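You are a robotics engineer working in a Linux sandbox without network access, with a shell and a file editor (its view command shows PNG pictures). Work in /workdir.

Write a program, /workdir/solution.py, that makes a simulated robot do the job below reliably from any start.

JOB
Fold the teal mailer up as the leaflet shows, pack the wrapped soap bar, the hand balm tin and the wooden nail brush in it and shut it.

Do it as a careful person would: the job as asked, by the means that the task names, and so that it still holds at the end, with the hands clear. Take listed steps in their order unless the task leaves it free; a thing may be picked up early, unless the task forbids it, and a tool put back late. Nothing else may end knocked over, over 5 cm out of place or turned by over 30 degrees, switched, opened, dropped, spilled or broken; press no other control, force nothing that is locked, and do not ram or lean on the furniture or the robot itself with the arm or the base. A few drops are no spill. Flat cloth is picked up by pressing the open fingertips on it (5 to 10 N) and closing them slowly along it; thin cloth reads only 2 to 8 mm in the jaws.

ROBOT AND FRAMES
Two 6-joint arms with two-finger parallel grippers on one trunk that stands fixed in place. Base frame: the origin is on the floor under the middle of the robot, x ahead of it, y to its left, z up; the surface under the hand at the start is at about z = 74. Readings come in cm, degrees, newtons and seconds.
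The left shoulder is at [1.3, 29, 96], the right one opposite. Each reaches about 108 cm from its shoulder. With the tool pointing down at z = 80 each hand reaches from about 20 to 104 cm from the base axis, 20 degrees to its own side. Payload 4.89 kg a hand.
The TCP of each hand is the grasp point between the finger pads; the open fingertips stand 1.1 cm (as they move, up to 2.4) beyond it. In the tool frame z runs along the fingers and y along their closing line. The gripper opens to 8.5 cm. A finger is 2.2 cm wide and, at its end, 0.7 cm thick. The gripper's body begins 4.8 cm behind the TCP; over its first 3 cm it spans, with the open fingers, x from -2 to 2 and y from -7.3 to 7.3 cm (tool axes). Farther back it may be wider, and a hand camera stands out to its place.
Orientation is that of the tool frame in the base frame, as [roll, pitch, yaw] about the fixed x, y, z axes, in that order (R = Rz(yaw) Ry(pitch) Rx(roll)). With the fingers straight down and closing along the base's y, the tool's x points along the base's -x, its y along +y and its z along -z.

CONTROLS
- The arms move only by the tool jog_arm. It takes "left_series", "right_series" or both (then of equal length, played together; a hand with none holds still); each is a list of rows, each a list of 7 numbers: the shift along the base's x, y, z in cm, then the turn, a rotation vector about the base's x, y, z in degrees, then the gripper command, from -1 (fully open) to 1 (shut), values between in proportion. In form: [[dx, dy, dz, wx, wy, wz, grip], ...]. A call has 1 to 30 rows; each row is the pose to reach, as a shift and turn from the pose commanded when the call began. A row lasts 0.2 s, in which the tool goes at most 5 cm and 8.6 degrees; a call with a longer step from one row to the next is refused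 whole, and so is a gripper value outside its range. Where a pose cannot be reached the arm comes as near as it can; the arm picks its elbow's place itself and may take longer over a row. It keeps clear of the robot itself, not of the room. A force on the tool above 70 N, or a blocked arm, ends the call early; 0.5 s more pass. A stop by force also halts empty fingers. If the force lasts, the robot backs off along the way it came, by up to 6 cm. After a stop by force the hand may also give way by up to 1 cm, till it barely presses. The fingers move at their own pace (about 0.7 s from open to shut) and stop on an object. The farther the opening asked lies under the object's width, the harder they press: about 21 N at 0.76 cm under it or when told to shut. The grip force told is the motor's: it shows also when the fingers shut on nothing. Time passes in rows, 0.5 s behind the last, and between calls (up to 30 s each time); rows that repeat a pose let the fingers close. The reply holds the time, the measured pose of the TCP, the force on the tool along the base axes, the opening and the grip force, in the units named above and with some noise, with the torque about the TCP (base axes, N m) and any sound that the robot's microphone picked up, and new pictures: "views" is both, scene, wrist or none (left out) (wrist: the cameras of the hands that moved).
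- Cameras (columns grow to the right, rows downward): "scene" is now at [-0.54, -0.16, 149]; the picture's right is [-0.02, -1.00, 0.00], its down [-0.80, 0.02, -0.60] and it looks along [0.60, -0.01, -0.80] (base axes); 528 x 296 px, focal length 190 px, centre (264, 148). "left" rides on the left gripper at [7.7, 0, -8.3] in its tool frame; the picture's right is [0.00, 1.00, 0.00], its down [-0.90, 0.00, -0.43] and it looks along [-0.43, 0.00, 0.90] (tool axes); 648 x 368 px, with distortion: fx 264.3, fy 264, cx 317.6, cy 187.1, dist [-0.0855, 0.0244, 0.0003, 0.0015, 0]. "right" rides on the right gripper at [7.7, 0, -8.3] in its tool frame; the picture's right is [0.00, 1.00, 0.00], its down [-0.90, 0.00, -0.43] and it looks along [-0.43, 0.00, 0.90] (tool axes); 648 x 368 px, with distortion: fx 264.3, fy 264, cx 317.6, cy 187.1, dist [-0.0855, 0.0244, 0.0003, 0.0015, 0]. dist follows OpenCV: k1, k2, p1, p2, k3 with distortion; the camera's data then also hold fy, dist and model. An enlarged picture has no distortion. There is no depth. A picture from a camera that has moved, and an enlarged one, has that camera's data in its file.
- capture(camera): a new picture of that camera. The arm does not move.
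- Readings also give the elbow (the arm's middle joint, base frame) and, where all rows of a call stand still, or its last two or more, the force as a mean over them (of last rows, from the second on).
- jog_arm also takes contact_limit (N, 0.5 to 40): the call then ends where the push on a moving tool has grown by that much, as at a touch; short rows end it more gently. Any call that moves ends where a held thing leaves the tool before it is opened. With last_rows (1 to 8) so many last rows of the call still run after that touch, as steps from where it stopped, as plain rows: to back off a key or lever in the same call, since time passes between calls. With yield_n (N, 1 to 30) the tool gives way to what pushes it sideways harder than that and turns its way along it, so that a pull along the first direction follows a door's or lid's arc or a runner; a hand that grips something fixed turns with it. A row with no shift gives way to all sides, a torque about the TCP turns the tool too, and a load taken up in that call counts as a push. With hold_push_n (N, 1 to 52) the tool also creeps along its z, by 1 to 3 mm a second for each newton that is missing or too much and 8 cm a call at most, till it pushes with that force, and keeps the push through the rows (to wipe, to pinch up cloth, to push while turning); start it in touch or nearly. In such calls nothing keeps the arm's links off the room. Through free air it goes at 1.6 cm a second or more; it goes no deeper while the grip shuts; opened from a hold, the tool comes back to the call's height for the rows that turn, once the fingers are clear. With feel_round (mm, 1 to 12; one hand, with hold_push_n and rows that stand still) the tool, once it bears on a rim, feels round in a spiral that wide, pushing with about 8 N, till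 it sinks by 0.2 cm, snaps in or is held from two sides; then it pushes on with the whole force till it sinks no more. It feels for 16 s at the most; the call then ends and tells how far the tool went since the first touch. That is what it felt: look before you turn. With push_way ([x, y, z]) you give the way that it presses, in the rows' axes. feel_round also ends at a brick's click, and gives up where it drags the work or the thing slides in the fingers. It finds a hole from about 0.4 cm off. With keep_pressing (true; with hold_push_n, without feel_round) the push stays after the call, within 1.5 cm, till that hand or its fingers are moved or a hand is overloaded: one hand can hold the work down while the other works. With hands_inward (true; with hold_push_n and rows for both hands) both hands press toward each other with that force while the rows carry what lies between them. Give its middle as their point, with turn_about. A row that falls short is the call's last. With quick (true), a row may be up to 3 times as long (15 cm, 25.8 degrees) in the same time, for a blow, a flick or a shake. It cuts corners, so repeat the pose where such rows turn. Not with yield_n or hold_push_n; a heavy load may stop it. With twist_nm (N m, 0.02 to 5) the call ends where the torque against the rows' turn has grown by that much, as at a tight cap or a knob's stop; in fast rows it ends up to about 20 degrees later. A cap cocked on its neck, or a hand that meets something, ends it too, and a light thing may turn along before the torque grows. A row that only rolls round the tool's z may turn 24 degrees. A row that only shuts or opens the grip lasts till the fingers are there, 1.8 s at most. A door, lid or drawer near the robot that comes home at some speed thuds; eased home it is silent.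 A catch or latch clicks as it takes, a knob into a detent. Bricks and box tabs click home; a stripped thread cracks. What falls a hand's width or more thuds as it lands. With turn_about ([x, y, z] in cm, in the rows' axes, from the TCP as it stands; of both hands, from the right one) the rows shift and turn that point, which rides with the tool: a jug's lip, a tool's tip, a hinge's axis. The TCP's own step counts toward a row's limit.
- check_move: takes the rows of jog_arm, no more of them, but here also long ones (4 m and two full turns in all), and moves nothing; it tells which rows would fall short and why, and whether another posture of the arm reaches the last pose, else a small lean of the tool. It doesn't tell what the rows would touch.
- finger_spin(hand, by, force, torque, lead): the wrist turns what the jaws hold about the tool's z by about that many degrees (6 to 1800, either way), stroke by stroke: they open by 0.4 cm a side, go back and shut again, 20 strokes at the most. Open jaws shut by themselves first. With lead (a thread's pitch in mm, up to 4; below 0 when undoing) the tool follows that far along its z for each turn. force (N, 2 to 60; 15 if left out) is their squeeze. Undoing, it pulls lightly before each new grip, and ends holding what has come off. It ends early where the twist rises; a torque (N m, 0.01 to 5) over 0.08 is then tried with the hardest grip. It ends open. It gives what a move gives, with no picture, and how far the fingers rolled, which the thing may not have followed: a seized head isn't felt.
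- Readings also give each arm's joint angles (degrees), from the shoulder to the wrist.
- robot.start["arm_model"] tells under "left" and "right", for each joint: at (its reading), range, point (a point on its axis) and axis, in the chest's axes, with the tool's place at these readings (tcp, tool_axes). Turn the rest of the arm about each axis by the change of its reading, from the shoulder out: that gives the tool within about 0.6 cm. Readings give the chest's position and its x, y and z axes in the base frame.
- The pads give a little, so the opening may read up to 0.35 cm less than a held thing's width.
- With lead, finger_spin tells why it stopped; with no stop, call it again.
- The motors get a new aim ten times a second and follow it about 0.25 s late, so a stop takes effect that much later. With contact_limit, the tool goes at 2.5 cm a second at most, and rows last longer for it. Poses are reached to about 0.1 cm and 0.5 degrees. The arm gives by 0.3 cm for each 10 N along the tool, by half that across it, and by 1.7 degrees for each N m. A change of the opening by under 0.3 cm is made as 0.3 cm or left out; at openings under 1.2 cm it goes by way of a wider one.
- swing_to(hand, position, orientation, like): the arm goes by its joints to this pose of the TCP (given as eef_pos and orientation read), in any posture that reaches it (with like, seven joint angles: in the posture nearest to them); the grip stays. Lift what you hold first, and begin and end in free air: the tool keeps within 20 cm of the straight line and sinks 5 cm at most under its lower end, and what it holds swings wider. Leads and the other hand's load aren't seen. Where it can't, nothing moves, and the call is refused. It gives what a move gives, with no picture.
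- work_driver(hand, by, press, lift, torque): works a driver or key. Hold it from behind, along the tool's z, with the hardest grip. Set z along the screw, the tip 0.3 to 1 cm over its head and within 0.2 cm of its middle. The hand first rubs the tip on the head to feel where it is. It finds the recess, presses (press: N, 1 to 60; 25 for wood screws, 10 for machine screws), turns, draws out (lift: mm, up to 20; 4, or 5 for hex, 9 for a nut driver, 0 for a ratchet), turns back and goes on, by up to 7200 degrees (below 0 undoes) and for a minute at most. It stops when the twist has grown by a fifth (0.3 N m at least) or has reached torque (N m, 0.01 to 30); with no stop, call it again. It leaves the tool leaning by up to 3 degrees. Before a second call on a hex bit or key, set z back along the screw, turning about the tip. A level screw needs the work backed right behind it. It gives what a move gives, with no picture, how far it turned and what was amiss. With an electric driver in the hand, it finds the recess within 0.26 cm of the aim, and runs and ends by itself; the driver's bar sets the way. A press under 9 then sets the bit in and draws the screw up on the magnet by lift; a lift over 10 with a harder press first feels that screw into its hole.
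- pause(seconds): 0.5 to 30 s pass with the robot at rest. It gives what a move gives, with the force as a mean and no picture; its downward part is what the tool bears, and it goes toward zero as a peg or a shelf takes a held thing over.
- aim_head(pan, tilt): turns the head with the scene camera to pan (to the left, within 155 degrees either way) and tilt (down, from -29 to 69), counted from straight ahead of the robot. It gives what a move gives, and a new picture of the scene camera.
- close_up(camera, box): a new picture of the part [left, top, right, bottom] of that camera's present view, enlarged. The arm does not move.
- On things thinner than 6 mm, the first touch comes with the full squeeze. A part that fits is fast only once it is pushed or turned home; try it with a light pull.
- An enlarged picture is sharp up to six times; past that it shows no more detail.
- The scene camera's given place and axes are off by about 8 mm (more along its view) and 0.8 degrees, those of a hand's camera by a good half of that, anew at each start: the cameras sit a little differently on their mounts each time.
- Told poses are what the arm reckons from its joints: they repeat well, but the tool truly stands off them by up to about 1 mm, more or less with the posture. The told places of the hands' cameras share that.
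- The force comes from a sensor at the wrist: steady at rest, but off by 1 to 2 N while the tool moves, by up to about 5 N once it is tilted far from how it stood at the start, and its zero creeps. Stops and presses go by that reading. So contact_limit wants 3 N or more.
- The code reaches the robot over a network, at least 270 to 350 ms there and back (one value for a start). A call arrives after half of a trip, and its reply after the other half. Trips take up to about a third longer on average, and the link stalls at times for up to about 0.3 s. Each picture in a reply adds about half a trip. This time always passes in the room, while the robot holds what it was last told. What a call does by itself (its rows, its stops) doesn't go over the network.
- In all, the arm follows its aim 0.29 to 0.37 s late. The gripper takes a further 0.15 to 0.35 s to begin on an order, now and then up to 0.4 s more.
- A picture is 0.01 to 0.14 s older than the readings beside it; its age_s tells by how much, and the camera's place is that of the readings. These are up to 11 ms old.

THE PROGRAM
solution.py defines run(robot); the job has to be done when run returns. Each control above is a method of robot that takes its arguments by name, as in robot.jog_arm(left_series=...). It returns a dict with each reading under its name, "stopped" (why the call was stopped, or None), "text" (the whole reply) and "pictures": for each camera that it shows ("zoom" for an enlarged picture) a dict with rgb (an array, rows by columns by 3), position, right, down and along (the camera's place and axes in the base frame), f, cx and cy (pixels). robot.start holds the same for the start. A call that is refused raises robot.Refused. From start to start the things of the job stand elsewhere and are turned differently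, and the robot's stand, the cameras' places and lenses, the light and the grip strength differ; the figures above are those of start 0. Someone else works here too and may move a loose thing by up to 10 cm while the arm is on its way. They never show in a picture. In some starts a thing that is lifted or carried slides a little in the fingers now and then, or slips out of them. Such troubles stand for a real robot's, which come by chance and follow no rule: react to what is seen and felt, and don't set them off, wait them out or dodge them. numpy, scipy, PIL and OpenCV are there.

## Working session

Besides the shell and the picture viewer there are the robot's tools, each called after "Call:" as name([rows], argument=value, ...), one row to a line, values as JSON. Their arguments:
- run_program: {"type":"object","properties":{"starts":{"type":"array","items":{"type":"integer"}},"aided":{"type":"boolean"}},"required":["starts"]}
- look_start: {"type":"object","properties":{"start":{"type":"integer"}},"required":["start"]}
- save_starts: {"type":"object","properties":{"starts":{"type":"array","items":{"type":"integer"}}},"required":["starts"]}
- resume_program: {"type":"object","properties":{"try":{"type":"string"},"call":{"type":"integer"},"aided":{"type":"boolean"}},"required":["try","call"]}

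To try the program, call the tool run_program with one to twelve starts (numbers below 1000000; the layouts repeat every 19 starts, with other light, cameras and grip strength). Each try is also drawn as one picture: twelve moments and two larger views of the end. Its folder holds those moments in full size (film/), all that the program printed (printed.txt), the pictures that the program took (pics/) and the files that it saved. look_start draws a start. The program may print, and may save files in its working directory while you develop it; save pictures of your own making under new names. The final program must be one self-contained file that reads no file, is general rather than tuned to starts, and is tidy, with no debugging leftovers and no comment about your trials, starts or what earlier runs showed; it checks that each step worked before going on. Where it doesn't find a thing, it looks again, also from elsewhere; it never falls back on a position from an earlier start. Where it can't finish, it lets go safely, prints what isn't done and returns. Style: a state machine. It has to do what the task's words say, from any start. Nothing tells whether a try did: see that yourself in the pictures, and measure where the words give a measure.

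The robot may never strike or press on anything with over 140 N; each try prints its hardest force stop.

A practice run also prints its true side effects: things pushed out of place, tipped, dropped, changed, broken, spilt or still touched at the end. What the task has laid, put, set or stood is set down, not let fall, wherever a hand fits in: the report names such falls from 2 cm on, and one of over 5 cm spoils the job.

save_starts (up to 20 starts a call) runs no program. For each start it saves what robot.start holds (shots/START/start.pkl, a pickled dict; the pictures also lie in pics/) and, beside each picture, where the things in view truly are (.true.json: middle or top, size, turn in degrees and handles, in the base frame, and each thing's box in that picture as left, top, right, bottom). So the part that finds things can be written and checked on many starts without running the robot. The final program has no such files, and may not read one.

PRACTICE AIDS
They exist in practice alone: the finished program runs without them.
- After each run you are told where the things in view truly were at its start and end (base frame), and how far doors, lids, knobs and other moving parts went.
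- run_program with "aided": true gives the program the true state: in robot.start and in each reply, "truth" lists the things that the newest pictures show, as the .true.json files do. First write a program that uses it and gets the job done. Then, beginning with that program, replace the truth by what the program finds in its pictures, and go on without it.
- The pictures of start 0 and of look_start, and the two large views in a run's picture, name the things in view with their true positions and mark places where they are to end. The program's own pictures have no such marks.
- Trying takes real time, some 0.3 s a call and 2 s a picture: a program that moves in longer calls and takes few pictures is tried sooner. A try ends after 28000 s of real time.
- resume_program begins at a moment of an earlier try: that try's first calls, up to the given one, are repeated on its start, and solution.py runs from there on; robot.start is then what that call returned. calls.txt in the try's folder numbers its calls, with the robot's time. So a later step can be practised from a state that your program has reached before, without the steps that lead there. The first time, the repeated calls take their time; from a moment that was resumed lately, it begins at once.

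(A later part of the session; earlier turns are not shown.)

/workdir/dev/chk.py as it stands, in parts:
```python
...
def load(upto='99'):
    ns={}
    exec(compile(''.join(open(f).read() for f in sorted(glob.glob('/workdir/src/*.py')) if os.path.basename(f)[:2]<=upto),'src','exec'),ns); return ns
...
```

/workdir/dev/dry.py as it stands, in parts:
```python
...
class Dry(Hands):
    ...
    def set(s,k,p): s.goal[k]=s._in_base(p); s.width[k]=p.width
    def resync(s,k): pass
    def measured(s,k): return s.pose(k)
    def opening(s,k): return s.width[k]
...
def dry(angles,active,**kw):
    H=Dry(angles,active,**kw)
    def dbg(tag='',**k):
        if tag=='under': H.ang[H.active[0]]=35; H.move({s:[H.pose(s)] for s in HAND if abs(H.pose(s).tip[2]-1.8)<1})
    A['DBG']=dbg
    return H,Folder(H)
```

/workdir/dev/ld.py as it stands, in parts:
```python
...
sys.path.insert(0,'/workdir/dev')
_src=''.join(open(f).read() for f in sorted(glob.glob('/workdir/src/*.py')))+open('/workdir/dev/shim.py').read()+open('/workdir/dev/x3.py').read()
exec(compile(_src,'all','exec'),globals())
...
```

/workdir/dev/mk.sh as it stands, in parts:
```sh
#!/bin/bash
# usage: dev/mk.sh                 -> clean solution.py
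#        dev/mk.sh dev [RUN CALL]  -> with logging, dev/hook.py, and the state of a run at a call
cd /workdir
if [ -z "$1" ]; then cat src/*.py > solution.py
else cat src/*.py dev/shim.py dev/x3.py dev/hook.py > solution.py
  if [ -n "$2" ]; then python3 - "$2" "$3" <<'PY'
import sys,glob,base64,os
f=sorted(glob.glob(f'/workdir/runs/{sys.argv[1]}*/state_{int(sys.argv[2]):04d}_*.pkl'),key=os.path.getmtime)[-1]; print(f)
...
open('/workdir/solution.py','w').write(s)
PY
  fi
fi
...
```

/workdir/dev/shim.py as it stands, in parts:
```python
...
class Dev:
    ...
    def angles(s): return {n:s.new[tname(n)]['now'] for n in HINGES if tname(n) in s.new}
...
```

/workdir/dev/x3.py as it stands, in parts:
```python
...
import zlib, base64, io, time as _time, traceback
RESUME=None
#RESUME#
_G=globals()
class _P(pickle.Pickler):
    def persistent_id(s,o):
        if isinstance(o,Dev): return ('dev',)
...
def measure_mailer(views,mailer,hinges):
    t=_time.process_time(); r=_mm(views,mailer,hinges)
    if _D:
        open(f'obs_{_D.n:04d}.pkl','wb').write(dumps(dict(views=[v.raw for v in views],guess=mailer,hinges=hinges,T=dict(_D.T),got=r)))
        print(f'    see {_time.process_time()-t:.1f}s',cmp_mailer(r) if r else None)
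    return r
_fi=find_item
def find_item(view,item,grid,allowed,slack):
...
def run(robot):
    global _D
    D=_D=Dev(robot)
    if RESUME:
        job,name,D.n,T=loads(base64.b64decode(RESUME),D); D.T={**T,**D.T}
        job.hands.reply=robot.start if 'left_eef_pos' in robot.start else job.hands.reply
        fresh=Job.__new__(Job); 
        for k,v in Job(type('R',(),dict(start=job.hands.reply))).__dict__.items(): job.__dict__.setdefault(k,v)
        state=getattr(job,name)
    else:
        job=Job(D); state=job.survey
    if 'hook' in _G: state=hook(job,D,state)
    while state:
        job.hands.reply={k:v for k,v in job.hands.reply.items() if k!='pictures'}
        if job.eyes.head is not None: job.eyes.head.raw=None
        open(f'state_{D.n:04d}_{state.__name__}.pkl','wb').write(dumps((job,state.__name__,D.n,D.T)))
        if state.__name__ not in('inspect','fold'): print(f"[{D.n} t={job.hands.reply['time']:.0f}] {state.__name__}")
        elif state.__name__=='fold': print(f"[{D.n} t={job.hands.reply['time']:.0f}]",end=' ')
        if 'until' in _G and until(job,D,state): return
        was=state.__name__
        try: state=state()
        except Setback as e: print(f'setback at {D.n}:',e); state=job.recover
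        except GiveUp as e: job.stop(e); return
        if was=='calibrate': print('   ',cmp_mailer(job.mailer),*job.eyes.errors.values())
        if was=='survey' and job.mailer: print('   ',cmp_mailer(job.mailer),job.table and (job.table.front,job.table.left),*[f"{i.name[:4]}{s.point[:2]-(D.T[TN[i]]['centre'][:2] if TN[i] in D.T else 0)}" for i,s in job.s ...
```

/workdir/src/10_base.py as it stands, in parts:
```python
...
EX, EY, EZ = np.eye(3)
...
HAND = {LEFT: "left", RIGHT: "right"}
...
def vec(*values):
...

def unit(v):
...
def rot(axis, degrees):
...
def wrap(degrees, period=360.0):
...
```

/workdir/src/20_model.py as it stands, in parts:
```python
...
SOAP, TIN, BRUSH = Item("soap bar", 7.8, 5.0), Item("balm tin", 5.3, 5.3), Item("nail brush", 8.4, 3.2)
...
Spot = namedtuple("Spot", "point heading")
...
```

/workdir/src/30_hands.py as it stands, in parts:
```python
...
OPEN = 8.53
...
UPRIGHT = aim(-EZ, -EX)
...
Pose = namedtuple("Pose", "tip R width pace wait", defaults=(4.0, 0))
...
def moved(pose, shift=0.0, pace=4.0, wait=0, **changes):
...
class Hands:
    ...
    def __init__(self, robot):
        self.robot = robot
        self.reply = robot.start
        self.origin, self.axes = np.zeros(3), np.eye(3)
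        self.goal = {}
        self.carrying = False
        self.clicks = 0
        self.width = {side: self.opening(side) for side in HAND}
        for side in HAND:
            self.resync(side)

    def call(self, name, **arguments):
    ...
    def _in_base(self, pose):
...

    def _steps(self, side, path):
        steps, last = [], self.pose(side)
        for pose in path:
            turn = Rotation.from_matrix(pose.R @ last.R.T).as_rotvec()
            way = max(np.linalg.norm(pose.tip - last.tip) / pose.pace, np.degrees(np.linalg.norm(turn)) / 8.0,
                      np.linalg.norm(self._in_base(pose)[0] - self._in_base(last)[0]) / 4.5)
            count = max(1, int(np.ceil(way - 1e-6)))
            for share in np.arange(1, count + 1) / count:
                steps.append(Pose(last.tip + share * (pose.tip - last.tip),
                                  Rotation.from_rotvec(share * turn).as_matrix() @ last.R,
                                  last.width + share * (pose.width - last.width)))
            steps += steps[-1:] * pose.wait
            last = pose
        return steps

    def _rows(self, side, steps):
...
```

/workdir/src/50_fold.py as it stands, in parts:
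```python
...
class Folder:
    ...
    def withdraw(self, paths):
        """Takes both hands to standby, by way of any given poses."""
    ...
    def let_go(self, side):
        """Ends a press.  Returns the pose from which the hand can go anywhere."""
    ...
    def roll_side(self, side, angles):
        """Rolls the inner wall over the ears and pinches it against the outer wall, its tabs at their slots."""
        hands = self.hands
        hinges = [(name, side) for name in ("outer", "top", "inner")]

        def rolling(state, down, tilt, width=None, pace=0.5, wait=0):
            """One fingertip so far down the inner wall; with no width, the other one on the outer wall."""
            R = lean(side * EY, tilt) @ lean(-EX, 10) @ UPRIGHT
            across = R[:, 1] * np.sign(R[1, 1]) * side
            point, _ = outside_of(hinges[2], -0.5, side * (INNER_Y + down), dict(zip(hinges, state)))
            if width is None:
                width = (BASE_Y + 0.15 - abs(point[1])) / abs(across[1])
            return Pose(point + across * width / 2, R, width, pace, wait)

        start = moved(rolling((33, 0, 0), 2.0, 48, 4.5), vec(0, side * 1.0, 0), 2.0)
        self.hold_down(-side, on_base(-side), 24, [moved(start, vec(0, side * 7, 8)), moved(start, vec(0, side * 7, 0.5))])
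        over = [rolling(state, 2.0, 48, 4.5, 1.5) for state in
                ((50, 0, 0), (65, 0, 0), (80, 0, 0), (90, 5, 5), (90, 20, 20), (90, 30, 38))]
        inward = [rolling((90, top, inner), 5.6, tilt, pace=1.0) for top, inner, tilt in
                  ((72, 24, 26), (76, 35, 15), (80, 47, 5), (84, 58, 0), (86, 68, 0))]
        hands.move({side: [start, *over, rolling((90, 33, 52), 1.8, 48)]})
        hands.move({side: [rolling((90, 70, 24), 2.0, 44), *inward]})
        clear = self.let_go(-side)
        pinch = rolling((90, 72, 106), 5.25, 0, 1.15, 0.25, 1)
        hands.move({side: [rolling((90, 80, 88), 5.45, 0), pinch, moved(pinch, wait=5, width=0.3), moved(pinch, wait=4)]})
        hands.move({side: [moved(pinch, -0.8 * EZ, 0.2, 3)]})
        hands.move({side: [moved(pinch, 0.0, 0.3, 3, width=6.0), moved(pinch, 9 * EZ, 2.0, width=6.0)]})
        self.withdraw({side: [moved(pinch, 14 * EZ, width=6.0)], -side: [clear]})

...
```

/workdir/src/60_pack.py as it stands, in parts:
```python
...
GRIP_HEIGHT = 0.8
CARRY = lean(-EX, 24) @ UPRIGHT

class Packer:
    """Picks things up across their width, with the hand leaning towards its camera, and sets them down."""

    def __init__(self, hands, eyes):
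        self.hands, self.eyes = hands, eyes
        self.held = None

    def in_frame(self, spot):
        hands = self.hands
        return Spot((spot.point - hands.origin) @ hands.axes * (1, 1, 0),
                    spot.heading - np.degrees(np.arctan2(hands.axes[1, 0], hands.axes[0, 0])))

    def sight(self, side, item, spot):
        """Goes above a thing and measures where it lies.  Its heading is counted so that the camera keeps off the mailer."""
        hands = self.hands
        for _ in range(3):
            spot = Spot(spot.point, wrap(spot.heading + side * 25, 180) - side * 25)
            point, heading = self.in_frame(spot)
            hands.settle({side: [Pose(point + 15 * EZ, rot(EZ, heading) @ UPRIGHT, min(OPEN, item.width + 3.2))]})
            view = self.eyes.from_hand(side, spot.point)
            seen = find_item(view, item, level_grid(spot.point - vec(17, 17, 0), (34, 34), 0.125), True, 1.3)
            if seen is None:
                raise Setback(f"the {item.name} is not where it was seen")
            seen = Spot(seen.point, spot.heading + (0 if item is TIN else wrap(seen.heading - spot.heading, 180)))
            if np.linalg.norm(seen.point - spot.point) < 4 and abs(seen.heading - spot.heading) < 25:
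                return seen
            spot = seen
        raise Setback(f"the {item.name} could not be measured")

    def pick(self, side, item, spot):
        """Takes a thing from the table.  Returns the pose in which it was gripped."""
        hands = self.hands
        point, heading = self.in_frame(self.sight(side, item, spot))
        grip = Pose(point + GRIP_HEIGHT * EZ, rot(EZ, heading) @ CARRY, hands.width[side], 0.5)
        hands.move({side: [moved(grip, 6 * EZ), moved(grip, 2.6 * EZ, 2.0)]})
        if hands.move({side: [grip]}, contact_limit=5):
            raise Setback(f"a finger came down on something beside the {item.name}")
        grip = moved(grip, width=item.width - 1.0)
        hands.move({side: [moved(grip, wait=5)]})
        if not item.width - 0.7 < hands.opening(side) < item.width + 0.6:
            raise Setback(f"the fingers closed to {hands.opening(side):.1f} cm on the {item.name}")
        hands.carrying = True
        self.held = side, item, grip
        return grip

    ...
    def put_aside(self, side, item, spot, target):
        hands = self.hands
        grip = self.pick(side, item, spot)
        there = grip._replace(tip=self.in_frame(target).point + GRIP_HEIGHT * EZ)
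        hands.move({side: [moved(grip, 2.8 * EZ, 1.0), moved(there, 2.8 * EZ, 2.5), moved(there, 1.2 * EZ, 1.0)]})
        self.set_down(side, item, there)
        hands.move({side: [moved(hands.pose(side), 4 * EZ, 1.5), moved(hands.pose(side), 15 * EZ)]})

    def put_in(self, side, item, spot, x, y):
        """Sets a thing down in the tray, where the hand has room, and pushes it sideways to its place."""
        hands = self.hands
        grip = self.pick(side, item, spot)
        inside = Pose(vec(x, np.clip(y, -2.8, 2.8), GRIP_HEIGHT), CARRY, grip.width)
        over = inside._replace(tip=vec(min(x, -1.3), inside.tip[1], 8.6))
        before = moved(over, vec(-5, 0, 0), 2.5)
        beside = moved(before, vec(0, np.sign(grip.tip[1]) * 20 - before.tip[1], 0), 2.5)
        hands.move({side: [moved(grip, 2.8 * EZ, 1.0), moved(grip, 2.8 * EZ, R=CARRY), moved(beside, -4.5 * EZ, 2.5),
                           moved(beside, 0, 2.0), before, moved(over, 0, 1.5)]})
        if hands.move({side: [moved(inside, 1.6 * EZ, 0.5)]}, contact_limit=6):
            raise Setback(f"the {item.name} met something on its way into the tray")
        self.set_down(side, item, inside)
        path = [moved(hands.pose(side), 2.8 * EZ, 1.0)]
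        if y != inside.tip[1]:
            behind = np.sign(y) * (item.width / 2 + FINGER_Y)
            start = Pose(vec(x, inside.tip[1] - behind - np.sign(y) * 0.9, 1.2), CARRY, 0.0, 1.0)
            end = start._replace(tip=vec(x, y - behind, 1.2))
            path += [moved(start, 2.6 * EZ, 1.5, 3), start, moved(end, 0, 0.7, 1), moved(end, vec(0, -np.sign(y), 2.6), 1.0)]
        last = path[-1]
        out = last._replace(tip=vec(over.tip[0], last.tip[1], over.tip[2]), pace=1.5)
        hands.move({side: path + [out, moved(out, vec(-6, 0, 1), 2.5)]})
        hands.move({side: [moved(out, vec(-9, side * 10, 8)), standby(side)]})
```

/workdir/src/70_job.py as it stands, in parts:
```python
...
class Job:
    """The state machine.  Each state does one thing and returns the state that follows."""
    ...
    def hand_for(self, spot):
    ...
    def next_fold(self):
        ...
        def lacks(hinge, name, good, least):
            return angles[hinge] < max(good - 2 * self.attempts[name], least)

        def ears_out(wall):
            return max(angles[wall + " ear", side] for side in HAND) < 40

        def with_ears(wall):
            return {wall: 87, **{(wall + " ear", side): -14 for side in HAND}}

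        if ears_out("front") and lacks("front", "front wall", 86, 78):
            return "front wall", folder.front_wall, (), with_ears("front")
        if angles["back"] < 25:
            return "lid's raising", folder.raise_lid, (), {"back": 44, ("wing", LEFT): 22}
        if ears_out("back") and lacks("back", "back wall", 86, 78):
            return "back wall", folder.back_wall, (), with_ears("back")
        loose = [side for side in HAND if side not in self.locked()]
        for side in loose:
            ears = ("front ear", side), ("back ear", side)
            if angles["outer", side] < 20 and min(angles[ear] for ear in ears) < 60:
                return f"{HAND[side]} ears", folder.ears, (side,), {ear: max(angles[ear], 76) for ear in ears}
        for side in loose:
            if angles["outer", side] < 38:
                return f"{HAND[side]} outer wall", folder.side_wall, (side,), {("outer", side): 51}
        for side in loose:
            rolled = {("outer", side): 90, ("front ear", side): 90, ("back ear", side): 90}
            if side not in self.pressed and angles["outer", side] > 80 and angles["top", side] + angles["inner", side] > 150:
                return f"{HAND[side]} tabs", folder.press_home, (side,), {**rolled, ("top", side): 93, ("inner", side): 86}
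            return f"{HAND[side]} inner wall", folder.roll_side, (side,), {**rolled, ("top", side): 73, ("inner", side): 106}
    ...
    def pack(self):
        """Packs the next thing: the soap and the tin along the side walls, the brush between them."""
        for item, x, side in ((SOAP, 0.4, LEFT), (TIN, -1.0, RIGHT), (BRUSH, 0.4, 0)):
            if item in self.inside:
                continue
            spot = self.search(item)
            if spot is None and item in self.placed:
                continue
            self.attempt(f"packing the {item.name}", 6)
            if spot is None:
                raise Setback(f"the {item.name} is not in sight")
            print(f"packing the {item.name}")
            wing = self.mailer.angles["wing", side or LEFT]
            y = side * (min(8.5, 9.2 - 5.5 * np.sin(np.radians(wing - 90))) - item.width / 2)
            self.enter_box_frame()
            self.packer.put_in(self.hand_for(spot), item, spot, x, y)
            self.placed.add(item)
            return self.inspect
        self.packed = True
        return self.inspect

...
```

```bash
cd /workdir && python3 - <<'EOF'
def sub(p,a,b):
    p='/workdir/src/'+p; s=open(p).read(); assert s.count(a)==1,(p,a,s.count(a)); open(p,'w').write(s.replace(a,b))
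sub('30_hands.py','''        self.width = {side: self.opening(side) for side in HAND}
''','''        self.width = {side: self.opening(side) for side in HAND}
        self.shoulder = {side: np.add(robot.start["arm_model"][HAND[side]]["point"][0], robot.start["chest position"])
                         for side in HAND}
''')
sub('30_hands.py','''    def _steps(self, side, path):''','''    def crowding(self, side, pose):
        """The shift that a pose needs so that the wrist keeps clear of the arm's own shoulder."""
        tcp, R = self._in_base(pose)
        apart = (tcp - 25 * R[:, 2] - self.shoulder[side]) * (1, 1, 0)
        return max(0, 29.3 - np.linalg.norm(apart)) * unit(apart) @ self.axes

    def _steps(self, side, path):''')
sub('30_hands.py','''            last = pose
        return steps
''','''            last = pose
        return [moved(step, self.crowding(side, step)) for step in steps]
''')
sub('50_fold.py','''        clear = self.let_go(-side)
        pinch =''','''        pinch =''')
sub('50_fold.py','''        self.withdraw({side: [moved(pinch, 14 * EZ, width=6.0)], -side: [clear]})''','''        self.withdraw({side: [moved(pinch, 14 * EZ, width=6.0)], -side: [self.let_go(-side)]})''')
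sub('70_job.py','''        if ears_out("front") and lacks("front", "front wall", 86, 78):''','''        if angles["back"] < 25 and lacks("front", "front wall", 87, 78):''')
sub('70_job.py','''        def ears_out(wall):
            return max(angles[wall + " ear", side] for side in HAND) < 40

''','')
sub('70_job.py','''        if ears_out("back") and lacks("back", "back wall", 86, 78):''','''        if max(angles["back ear", side] for side in HAND) < 40 and lacks("back", "back wall", 87, 78):''')
sub('70_job.py','''{ear: max(angles[ear], 76) for ear in ears}''','''dict.fromkeys(ears, 89)''')
sub('70_job.py','''            print(f"packing the {item.name}")
''','''            hand = self.hand_for(spot)
            if item is not TIN and self.packer.cramped(hand, spot):
                self.packer.put_aside(hand, item, spot, Spot(spot.point, -hand * 90))
                return self.pack
            print(f"packing the {item.name}")
''')
sub('70_job.py','self.packer.put_in(self.hand_for(spot), item, spot, x, y)','self.packer.put_in(hand, item, spot, x, y)')
sub('60_pack.py','''    def sight(self, side, item, spot):
        """Goes above a thing and measures where it lies.  Its heading is counted so that the camera keeps off the mailer."""
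        hands = self.hands
        for _ in range(3):
            spot = Spot(spot.point, wrap(spot.heading + side * 25, 180) - side * 25)
''','''    def cramped(self, side, spot):
        """Whether a hand that leans over a thing would come too near its own shoulder."""
        point, heading = self.in_frame(facing(side, spot))
        return self.hands.crowding(side, Pose(point - EX, rot(EZ, heading) @ CARRY, OPEN)).any()

    def sight(self, side, item, spot):
        """Goes above a thing and measures where it lies."""
        hands = self.hands
        for _ in range(3):
            spot = Spot(spot.point, -side * 70) if item is TIN else facing(side, spot)
''')
sub('60_pack.py','''class Packer:
    """Picks things up across their width, with the hand leaning towards its camera, and sets them down."""
''','''def facing(side, spot):
    """A spot with its heading counted so that the camera of a hand that grips there keeps off the mailer."""
    return Spot(spot.point, wrap(spot.heading + side * 25, 180) - side * 25)


class Packer:
    """Picks things up across their width and sets them down."""
''')
sub('60_pack.py','def pick(self, side, item, spot):','def pick(self, side, item, spot, posture):')
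sub('60_pack.py','rot(EZ, heading) @ CARRY, hands.width[side], 0.5)','rot(EZ, heading) @ posture, hands.width[side], 0.5)')
sub('60_pack.py','''        grip = self.pick(side, item, spot)
        there = grip._replace(tip=self.in_frame(target).point + GRIP_HEIGHT * EZ)
''','''        grip = self.pick(side, item, spot, UPRIGHT)
        point, heading = self.in_frame(facing(side, target))
        there = Pose(point + GRIP_HEIGHT * EZ, grip.R if item is TIN else rot(EZ, heading) @ UPRIGHT, grip.width)
''')
sub('60_pack.py','''        """Sets a thing down in the tray, where the hand has room, and pushes it sideways to its place."""
        hands = self.hands
        grip = self.pick(side, item, spot)
''','''        """Sets a thing down in the tray, the hand leaning away from the lid, and pushes it sideways to its place."""
        hands = self.hands
        grip = self.pick(side, item, spot, CARRY)
''')
sub('60_pack.py','''moved(grip, 2.8 * EZ, 1.0), moved(grip, 2.8 * EZ, R=CARRY), moved(beside, -4.5 * EZ, 2.5),''','''moved(grip, 2.8 * EZ, 1.0), moved(beside, -4.5 * EZ, 2.5),''')
s=open('/workdir/dev/x3.py').read()
s=s.replace("RESUME=None\n","RESUME=None\n_print=print\ndef print(*a,**k):\n    with open('log.txt','a') as f: _print(*a,**k,file=f)\n",1)
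s=s.replace("        job.hands.reply=robot.start if","        job.hands.__dict__.setdefault('shoulder',{k:vec(6,42*k,96) for k in HAND}); D.start={**job.start0,**robot.start} if hasattr(job,'start0') else D.start\n        job.hands.reply=robot.start if")
s=s.replace("""        fresh=Job.__new__(Job); 
        for k,v in Job(type('R',(),dict(start=job.hands.reply))).__dict__.items(): job.__dict__.setdefault(k,v)""","""        fresh=Job(type('R',(),dict(start={'arm_model':{HAND[k]:{'point':[[6,42*k,0]]} for k in HAND},**job.hands.reply})))
        for a,b in((job,fresh),(job.hands,fresh.hands),(job.folder,fresh.folder),(job.packer,fresh.packer),(job.eyes,fresh.eyes)):
            for k,v in b.__dict__.items(): a.__dict__.setdefault(k,v)""")
s=s.replace("        job.hands.__dict__.setdefault('shoulder',{k:vec(6,42*k,96) for k in HAND}); D.start={**job.start0,**robot.start} if hasattr(job,'start0') else D.start\n","")
open('/workdir/dev/x3.py','w').write(s)
s=open('/workdir/dev/shim.py').read()
s=s.replace("            return r\n        return f","""            if 'left_eef_pos' in r:
                with open('moves.txt','a') as g: g.write(f"{s.n} {name} t={r['time']:.0f} "+' '.join(k for k in kw if 'series' not in k)+' | '+' | '.join(f"{h[0].upper()}{'*' if h+'_series' in kw else ' '}({' '.join('%.1f'%v for v in r[h+'_eef_pos'])}) F({' '.join('%.0f'%v for v in r.get(h+'_mean force',r[h+'_contact_force']))}) w{r[h+'_width']:.2f}" for h in('left','right'))+f" {(r.get('stopped') or '')[:50]}\\n")
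            return r
        return f""")
open('/workdir/dev/shim.py','w').write(s)
s=open('/workdir/dev/dry.py').read()
s=s.replace("    def resync(s,k): pass","    def crowding(s,k,p): return 0.0\n    def resync(s,k): pass")
open('/workdir/dev/dry.py','w').write(s)
EOF
python3 -c "
import pickle
s=pickle.load(open('shots/12/start.pkl','rb')); print(list(s))"; dev/mk.sh dev
```

```text
['stopped', 'text', 'time', 'left_eef_pos', 'left_orientation', 'left_contact_force', 'left_torque', 'left_width', 'left_grasp_force', 'left_joint angles', 'left_elbow', 'right_eef_pos', 'right_orientation', 'right_contact_force', 'right_torque', 'right_width', 'right_grasp_force', 'right_joint angles', 'right_elbow', 'chest position', 'chest axes', 'head pan, tilt', 'pictures', 'arm_model']
1745 solution.py
```

Call:
run_program(starts=[12,5,7,1], aided=true)

```text
start 12: the program ran to its end; ended at 224 s after 102 calls; force stops 1, the hardest at 70 N; side effects: none; picture: runs/057_start12/film.png
truly, at the start (base frame, cm): teal mailer middle [53.2, 3.0, 74.1], turned -87.0 degrees; wrapped soap bar middle [43.5, 34.6, 75.0], turned -22.0 degrees; teal mailer inside top [53.6, 3.0, 74.3], turned -87.0 degrees; hand balm tin middle [64.5, -27.9, 74.9], turned 95.0 degrees; wooden nail brush middle [45.6, -28.2, 75.0], turned -145.0 degrees; teal mailer left inner wall middle [52.1, 24.2, 74.1], turned to 0.0 degrees (shut 90.0, open 0.0); teal mailer left wall top middle [52.2, 20.7, 74.1], turned to 0.0 degrees (shut 90.0, open 0.0); teal mailer left back ear middle [62.2, 17.0, 74.1], turned to 0.0 degrees (shut 90.0, open 0.0); teal mailer left outer wall middle [52.4, 17.1, 74.1], turned to 0.0 degrees (shut 90.0, open 0.0); teal mailer left lid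 wing middle [72.3, 16.2, 74.1], turned to 0.0 degrees (shut 90.0, open 0.0); teal mailer left front ear middle [42.7, 16.0, 74.1], turned to -0.0 degrees (shut 90.0, open 0.0); teal mailer right inner wall middle [54.3, -18.2, 74.1], turned to 0.0 degrees (shut 90.0, open 0.0); leaflet middle [87.0, -32.5, 87.3], turned -94.0 degrees; teal mailer right wall top middle [54.1, -14.7, 74.1], turned to 0.0 degrees (shut 90.0, open 0.0); teal mailer back wall middle [63.1, 3.5, 74.1], turned to -0.0 degrees (shut 90.0, open 0.0); teal mailer right outer wall middle [53.9, -11.1, 74.1], turned to 0.0 degrees (shut 90.0, open 0.0)
truly, at the end (base frame, cm): teal mailer middle [53.6, 3.0, 74.2], turned -88.0 degrees; wrapped soap bar middle [41.5, 37.7, 75.0], turned -22.0 degrees; teal mailer inside top [54.0, 3.1, 74.3], turned -88.0 degrees; hand balm tin middle [64.5, -27.9, 74.9], turned 95.0 degrees; wooden nail brush middle [43.0, -31.8, 75.0], turned -146.0 degrees; teal mailer right front ear middle [45.9, -10.4, 77.2], turned to -25.1 degrees (shut 90.0, open 0.0); teal mailer left front ear middle [45.1, 16.0, 77.2], turned to -25.1 degrees (shut 90.0, open 0.0); teal mailer left inner wall middle [53.0, 24.3, 74.2], turned to -0.0 degrees (shut 90.0, open 0.0); teal mailer right inner wall middle [54.3, -18.2, 74.2], turned to 0.0 degrees (shut 90.0, open 0.0); teal mailer left wall top middle [53.1, 20.7, 74.2], turned to -0.0 degrees (shut 90.0, open 0.0); teal mailer right wall top middle [54.2, -14.6, 74.2], turned to 0.0 degrees (shut 90.0, open 0.0); teal mailer left outer wall middle [53.2, 17.1, 74.2], turned to 0.1 degrees (shut 90.0, open 0.0); teal mailer right outer wall middle [54.1, -11.0, 74.2], turned to 0.0 degrees (shut 90.0, open 0.0); teal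 mailer left back ear middle [63.0, 16.8, 74.2], turned to 0.0 degrees (shut 90.0, open 0.0); teal mailer right back ear middle [63.8, -10.1, 74.2], turned to 0.1 degrees (shut 90.0, open 0.0)
truly, parts that move: teal mailer left inner wall turns from 90 (shut) to 0 (open) degrees: 0 at the start, 0 to 0 on the way, -0 at the end; teal mailer left wall top turns from 90 (shut) to 0 (open) degrees: 0 at the start, 0 to 0 on the way, -0 at the end; teal mailer left back ear turns from 90 (shut) to 0 (open) degrees: 0 at the start, 0 to 0 on the way, 0 at the end; teal mailer left outer wall turns from 90 (shut) to 0 (open) degrees: 0 at the start, 0 to 0.1 on the way, 0.1 at the end; teal mailer left lid wing turns from 90 (shut) to 0 (open) degrees: 0 at the start, 0 to 1.1 on the way, 1.1 at the end; teal mailer left front ear turns from 90 (shut) to 0 (open) degrees: -0 at the start, -43.5 to -0 on the way, -25.1 at the end; teal mailer right inner wall turns from 90 (shut) to 0 (open) degrees: 0 at the start, 0 to 0 on the way, 0 at the end; teal mailer right wall top turns from 90 (shut) to 0 (open) degrees: 0 at the start, 0 to 0 on the way, 0 at the end

start 5: the program ran to its end; ended at 381 s after 154 calls; force stops 0; side effects: none; picture: runs/057_start5/film.png
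truly, at the start (base frame, cm): teal mailer middle [66.6, -5.9, 74.1], turned 159.0 degrees; wrapped soap bar middle [52.0, 28.8, 75.0], turned -2.0 degrees; teal mailer inside top [66.5, -6.2, 74.3], turned 159.0 degrees; hand balm tin middle [52.1, -40.1, 74.9], turned -14.0 degrees; wooden nail brush middle [42.4, -31.2, 75.0], turned -100.0 degrees; teal mailer tuck flap middle [56.2, -32.9, 74.1], turned to -0.0 degrees (shut 90.0, open 0.0); teal mailer right front ear middle [57.6, 8.1, 74.1], turned to -0.0 degrees (shut 90.0, open 0.0); leaflet middle [88.9, -45.8, 87.3], turned -100.0 degrees; teal mailer left lid wing middle [70.9, -28.7, 74.1], turned to 0.0 degrees (shut 90.0, open 0.0); teal mailer right wall top middle [50.1, 0.5, 74.1], turned to 0.0 degrees (shut 90.0, open 0.0); teal mailer right inner wall middle [46.8, 1.8, 74.1], turned to 0.0 degrees (shut 90.0, open 0.0); teal mailer right outer wall middle [53.5, -0.8, 74.1], turned to 0.0 degrees (shut 90.0, open 0.0); teal mailer lid middle [59.6, -24.2, 74.1], turned to 0.0 degrees (shut 90.0, open 0.0); teal mailer front wall middle [70.2, 3.4, 74.1], turned to 0.0 degrees (shut 90.0, open 0.0); teal mailer right back ear middle [50.5, -10.1, 74.1], turned to 0.0 degrees (shut 90.0, open 0.0); teal mailer right lid wing middle [48.2, -20.0, 74.1], turned to 0.0 degrees (shut 90.0, open 0.0)
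truly, at the end (base frame, cm): teal mailer middle [52.8, 2.4, 74.2], turned -94.0 degrees; wrapped soap bar middle [52.1, 37.5, 75.0], turned -2.0 degrees; teal mailer inside top [53.2, 2.4, 74.3], turned -94.0 degrees; hand balm tin middle [52.1, -40.1, 74.9], turned -14.0 degrees; wooden nail brush middle [42.4, -31.2, 75.0], turned -100.0 degrees; teal mailer left lid wing middle [58.1, 14.1, 87.1], turned to 20.2 degrees (shut 90.0, open 0.0); teal mailer right lid wing middle [57.3, -10.1, 87.2], turned to 0.1 degrees (shut 90.0, open 0.0); teal mailer tuck flap middle [57.1, 2.1, 96.4], turned to 0.0 degrees (shut 90.0, open 0.0); teal mailer lid middle [58.1, 2.0, 87.1], turned to 0.5 degrees (shut 90.0, open 0.0); teal mailer left back ear middle [61.7, 14.7, 77.4], turned to -36.0 degrees (shut 90.0, open 0.0); teal mailer left inner wall middle [54.2, 23.6, 74.2], turned to 0.3 degrees (shut 90.0, open 0.0); teal mailer right back ear middle [60.0, -11.0, 77.4], turned to -36.1 degrees (shut 90.0, open 0.0); teal mailer left front ear middle [44.9, 15.9, 77.0], turned to -35.7 degrees (shut 90.0, open 0.0); teal mailer right front ear middle [43.1, -9.9, 77.0], turned to -36.1 degrees (shut 90.0, open 0.0); teal mailer left wall top middle [54.0, 20.0, 74.2], turned to 0.3 degrees (shut 90.0, open 0.0); teal mailer left outer wall middle [53.7, 16.5, 74.2], turned to 0.0 degrees (shut 90.0, open 0.0)
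truly, parts that move: teal mailer tuck flap turns from 90 (shut) to 0 (open) degrees: -0 at the start, -0 to -0 on the way, 0 at the end; teal mailer right front ear turns from 90 (shut) to 0 (open) degrees: -0 at the start, -75 to -0 on the way, -36.1 at the end; teal mailer left lid wing turns from 90 (shut) to 0 (open) degrees: 0 at the start, 0 to 45.8 on the way, 20.2 at the end; teal mailer right wall top turns from 90 (shut) to 0 (open) degrees: 0 at the start, -0.3 to 0 on the way, -0.1 at the end; teal mailer right inner wall turns from 90 (shut) to 0 (open) degrees: 0 at the start, 0 to 0.4 on the way, 0.1 at the end; teal mailer right outer wall turns from 90 (shut) to 0 (open) degrees: 0 at the start, -0.1 to 0.1 on the way, 0 at the end; teal mailer lid turns from 90 (shut) to 0 (open) degrees: 0 at the start, -11.5 to 6.6 on the way, 0.5 at the end; teal mailer front wall turns from 90 (shut) to 0 (open) degrees: 0 at the start, 0 to 160.4 on the way, 81.9 at the end

start 7: the program ran to its end; ended at 396 s after 160 calls; force stops 0; side effects: none; picture: runs/057_start7/film.png
truly, at the start (base frame, cm): teal mailer middle [65.2, 9.8, 74.1], turned 35.0 degrees; wrapped soap bar middle [58.4, 45.3, 75.0], turned -171.0 degrees; teal mailer inside top [65.0, 10.2, 74.3], turned 35.0 degrees; hand balm tin middle [62.4, -18.7, 74.9], turned -136.0 degrees; wooden nail brush middle [78.4, -14.5, 75.0], turned -106.0 degrees; teal mailer tuck flap middle [48.5, 33.6, 74.1], turned to -0.0 degrees (shut 90.0, open 0.0); teal mailer lid middle [53.9, 25.9, 74.1], turned to -0.0 degrees (shut 90.0, open 0.0); teal mailer left front ear middle [59.8, -5.9, 74.1], turned to -0.0 degrees (shut 90.0, open 0.0); teal mailer right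 lid wing middle [63.8, 33.0, 74.1], turned to 0.0 degrees (shut 90.0, open 0.0); teal mailer left lid wing middle [43.9, 19.1, 74.1], turned to 0.0 degrees (shut 90.0, open 0.0); teal mailer left inner wall middle [47.8, -2.3, 74.1], turned to 0.0 degrees (shut 90.0, open 0.0); teal mailer left wall top middle [50.7, -0.3, 74.1], turned to 0.0 degrees (shut 90.0, open 0.0); teal mailer back wall middle [59.5, 18.0, 74.1], turned to -0.0 degrees (shut 90.0, open 0.0); teal mailer left outer wall middle [53.7, 1.8, 74.1], turned to 0.0 degrees (shut 90.0, open 0.0); teal mailer right back ear middle [70.6, 25.6, 74.1], turned to 0.0 degrees (shut 90.0, open 0.0); teal mailer left back ear middle [48.5, 10.1, 74.1], turned to 0.0 degrees (shut 90.0, open 0.0)
truly, at the end (base frame, cm): teal mailer middle [62.1, 12.4, 74.2], turned -88.0 degrees; wrapped soap bar middle [58.2, 48.0, 75.0], turned -172.0 degrees; teal mailer inside top [62.5, 12.4, 74.3], turned -88.0 degrees; hand balm tin middle [62.4, -18.7, 74.9], turned -136.0 degrees; wooden nail brush middle [78.4, -14.5, 75.0], turned -106.0 degrees; teal mailer left lid wing middle [66.1, 24.6, 87.1], turned to 20.1 degrees (shut 90.0, open 0.0); teal mailer right lid wing middle [67.8, 0.5, 87.2], turned to 0.1 degrees (shut 90.0, open 0.0); teal mailer tuck flap middle [66.3, 12.6, 96.4], turned to 0.0 degrees (shut 90.0, open 0.0); teal mailer lid middle [67.4, 12.6, 87.1], turned to 0.6 degrees (shut 90.0, open 0.0); teal mailer left back ear middle [69.8, 25.6, 77.4], turned to -36.9 degrees (shut 90.0, open 0.0); teal mailer right front ear middle [53.9, -0.9, 77.0], turned to -34.7 degrees (shut 90.0, open 0.0); teal mailer left front ear middle [52.9, 25.0, 77.0], turned to -34.3 degrees (shut 90.0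, open 0.0); teal mailer left inner wall middle [61.3, 33.6, 74.2], turned to -0.0 degrees (shut 90.0, open 0.0); teal mailer right back ear middle [70.8, -0.1, 77.4], turned to -37.3 degrees (shut 90.0, open 0.0); teal mailer left wall top middle [61.5, 30.1, 74.2], turned to 0.0 degrees (shut 90.0, open 0.0); teal mailer right inner wall middle [63.0, -8.8, 74.2], turned to 0.1 degrees (shut 90.0, open 0.0)
truly, parts that move: teal mailer tuck flap turns from 90 (shut) to 0 (open) degrees: -0 at the start, -0 to -0 on the way, 0 at the end; teal mailer lid turns from 90 (shut) to 0 (open) degrees: -0 at the start, -12.7 to 6.7 on the way, 0.6 at the end; teal mailer left front ear turns from 90 (shut) to 0 (open) degrees: -0 at the start, -73.3 to 0.1 on the way, -34.3 at the end; teal mailer right lid wing turns from 90 (shut) to 0 (open) degrees: 0 at the start, 0 to 0.1 on the way, 0.1 at the end; teal mailer left lid wing turns from 90 (shut) to 0 (open) degrees: 0 at the start, 0 to 45.5 on the way, 20.1 at the end; teal mailer left inner wall turns from 90 (shut) to 0 (open) degrees: 0 at the start, 0 to 0 on the way, -0 at the end; teal mailer left wall top turns from 90 (shut) to 0 (open) degrees: 0 at the start, 0 to 0 on the way, 0 at the end; teal mailer back wall turns from 90 (shut) to 0 (open) degrees: -0 at the start, -0 to 161.4 on the way, 96 at the end

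start 1: the program ran to its end; ended at 291 s after 129 calls; force stops 0; side effects: none; picture: runs/057_start1/film.png
truly, at the start (base frame, cm): teal mailer middle [66.3, 5.7, 74.1], turned -97.0 degrees; wrapped soap bar middle [52.6, 26.2, 75.0], turned 129.0 degrees; teal mailer inside top [66.7, 5.6, 74.3], turned -97.0 degrees; hand balm tin middle [55.0, -26.4, 74.9], turned -104.0 degrees; wooden nail brush middle [70.8, -27.6, 75.0], turned 79.0 degrees; teal mailer left front ear middle [58.2, 20.2, 74.1], turned to -0.0 degrees (shut 90.0, open 0.0); teal mailer left wall top middle [68.4, 23.2, 74.1], turned to 0.0 degrees (shut 90.0, open 0.0); teal mailer left outer wall middle [67.9, 19.7, 74.1], turned to 0.0 degrees (shut 90.0, open 0.0); teal mailer left inner wall middle [68.8, 26.7, 74.1], turned to 0.0 degrees (shut 90.0, open 0.0); teal mailer front wall middle [56.5, 6.8, 74.1], turned to 0.0 degrees (shut 90.0, open 0.0); teal mailer right inner wall middle [63.8, -15.4, 74.1], turned to 0.0 degrees (shut 90.0, open 0.0); teal mailer left back ear middle [77.6, 17.9, 74.1], turned to 0.0 degrees (shut 90.0, open 0.0); teal mailer right wall top middle [64.2, -11.9, 74.1], turned to 0.0 degrees (shut 90.0, open 0.0); teal mailer right outer wall middle [64.6, -8.3, 74.1], turned to 0.0 degrees (shut 90.0, open 0.0); teal mailer right front ear middle [55.0, -6.6, 74.1], turned to -0.0 degrees (shut 90.0, open 0.0); teal mailer back wall middle [76.1, 4.5, 74.1], turned to -0.0 degrees (shut 90.0, open 0.0)
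truly, at the end (base frame, cm): teal mailer middle [62.6, 5.1, 74.1], turned -90.0 degrees; wrapped soap bar middle [53.7, 42.4, 75.0], turned 129.0 degrees; teal mailer inside top [63.0, 5.1, 74.3], turned -90.0 degrees; hand balm tin middle [55.0, -26.4, 74.9], turned -104.0 degrees; wooden nail brush middle [70.8, -27.6, 75.0], turned 79.0 degrees; teal mailer left lid wing middle [67.5, 17.1, 87.2], turned to 19.7 degrees (shut 90.0, open 0.0); teal mailer right lid wing middle [68.3, -7.0, 87.2], turned to 0.0 degrees (shut 90.0, open 0.0); teal mailer tuck flap middle [67.5, 5.1, 96.5], turned to 0.0 degrees (shut 90.0, open 0.0); teal mailer lid middle [68.3, 5.1, 87.1], turned to 0.6 degrees (shut 90.0, open 0.0); teal mailer left back ear middle [70.8, 18.1, 77.4], turned to -34.1 degrees (shut 90.0, open 0.0); teal mailer left inner wall middle [62.7, 26.3, 74.2], turned to 0.0 degrees (shut 90.0, open 0.0); teal mailer right front ear middle [53.8, -7.8, 77.0], turned to -35.7 degrees (shut 90.0, open 0.0); teal mailer left front ear middle [53.8, 18.1, 77.0], turned to -35.6 degrees (shut 90.0, open 0.0); teal mailer left wall top middle [62.7, 22.8, 74.2], turned to 0.0 degrees (shut 90.0, open 0.0); teal mailer right back ear middle [70.7, -7.9, 77.4], turned to -34.1 degrees (shut 90.0, open 0.0); teal mailer left outer wall middle [62.7, 19.2, 74.2], turned to 0.1 degrees (shut 90.0, open 0.0)
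truly, parts that move: teal mailer left front ear turns from 90 (shut) to 0 (open) degrees: -0 at the start, -74.1 to -0 on the way, -35.6 at the end; teal mailer left wall top turns from 90 (shut) to 0 (open) degrees: 0 at the start, 0 to 0 on the way, 0 at the end; teal mailer left outer wall turns from 90 (shut) to 0 (open) degrees: 0 at the start, 0 to 0.2 on the way, 0.1 at the end; teal mailer left inner wall turns from 90 (shut) to 0 (open) degrees: 0 at the start, 0 to 0 on the way, 0 at the end; teal mailer front wall turns from 90 (shut) to 0 (open) degrees: 0 at the start, 0 to 160.1 on the way, 81.9 at the end; teal mailer right inner wall turns from 90 (shut) to 0 (open) degrees: 0 at the start, 0 to 0.3 on the way, 0.1 at the end; teal mailer left back ear turns from 90 (shut) to 0 (open) degrees: 0 at the start, -60.5 to 0.8 on the way, -34.1 at the end; teal mailer right wall top turns from 90 (shut) to 0 (open) degrees: 0 at the start, -0.3 to 0 on the way, -0.1 at the end
```

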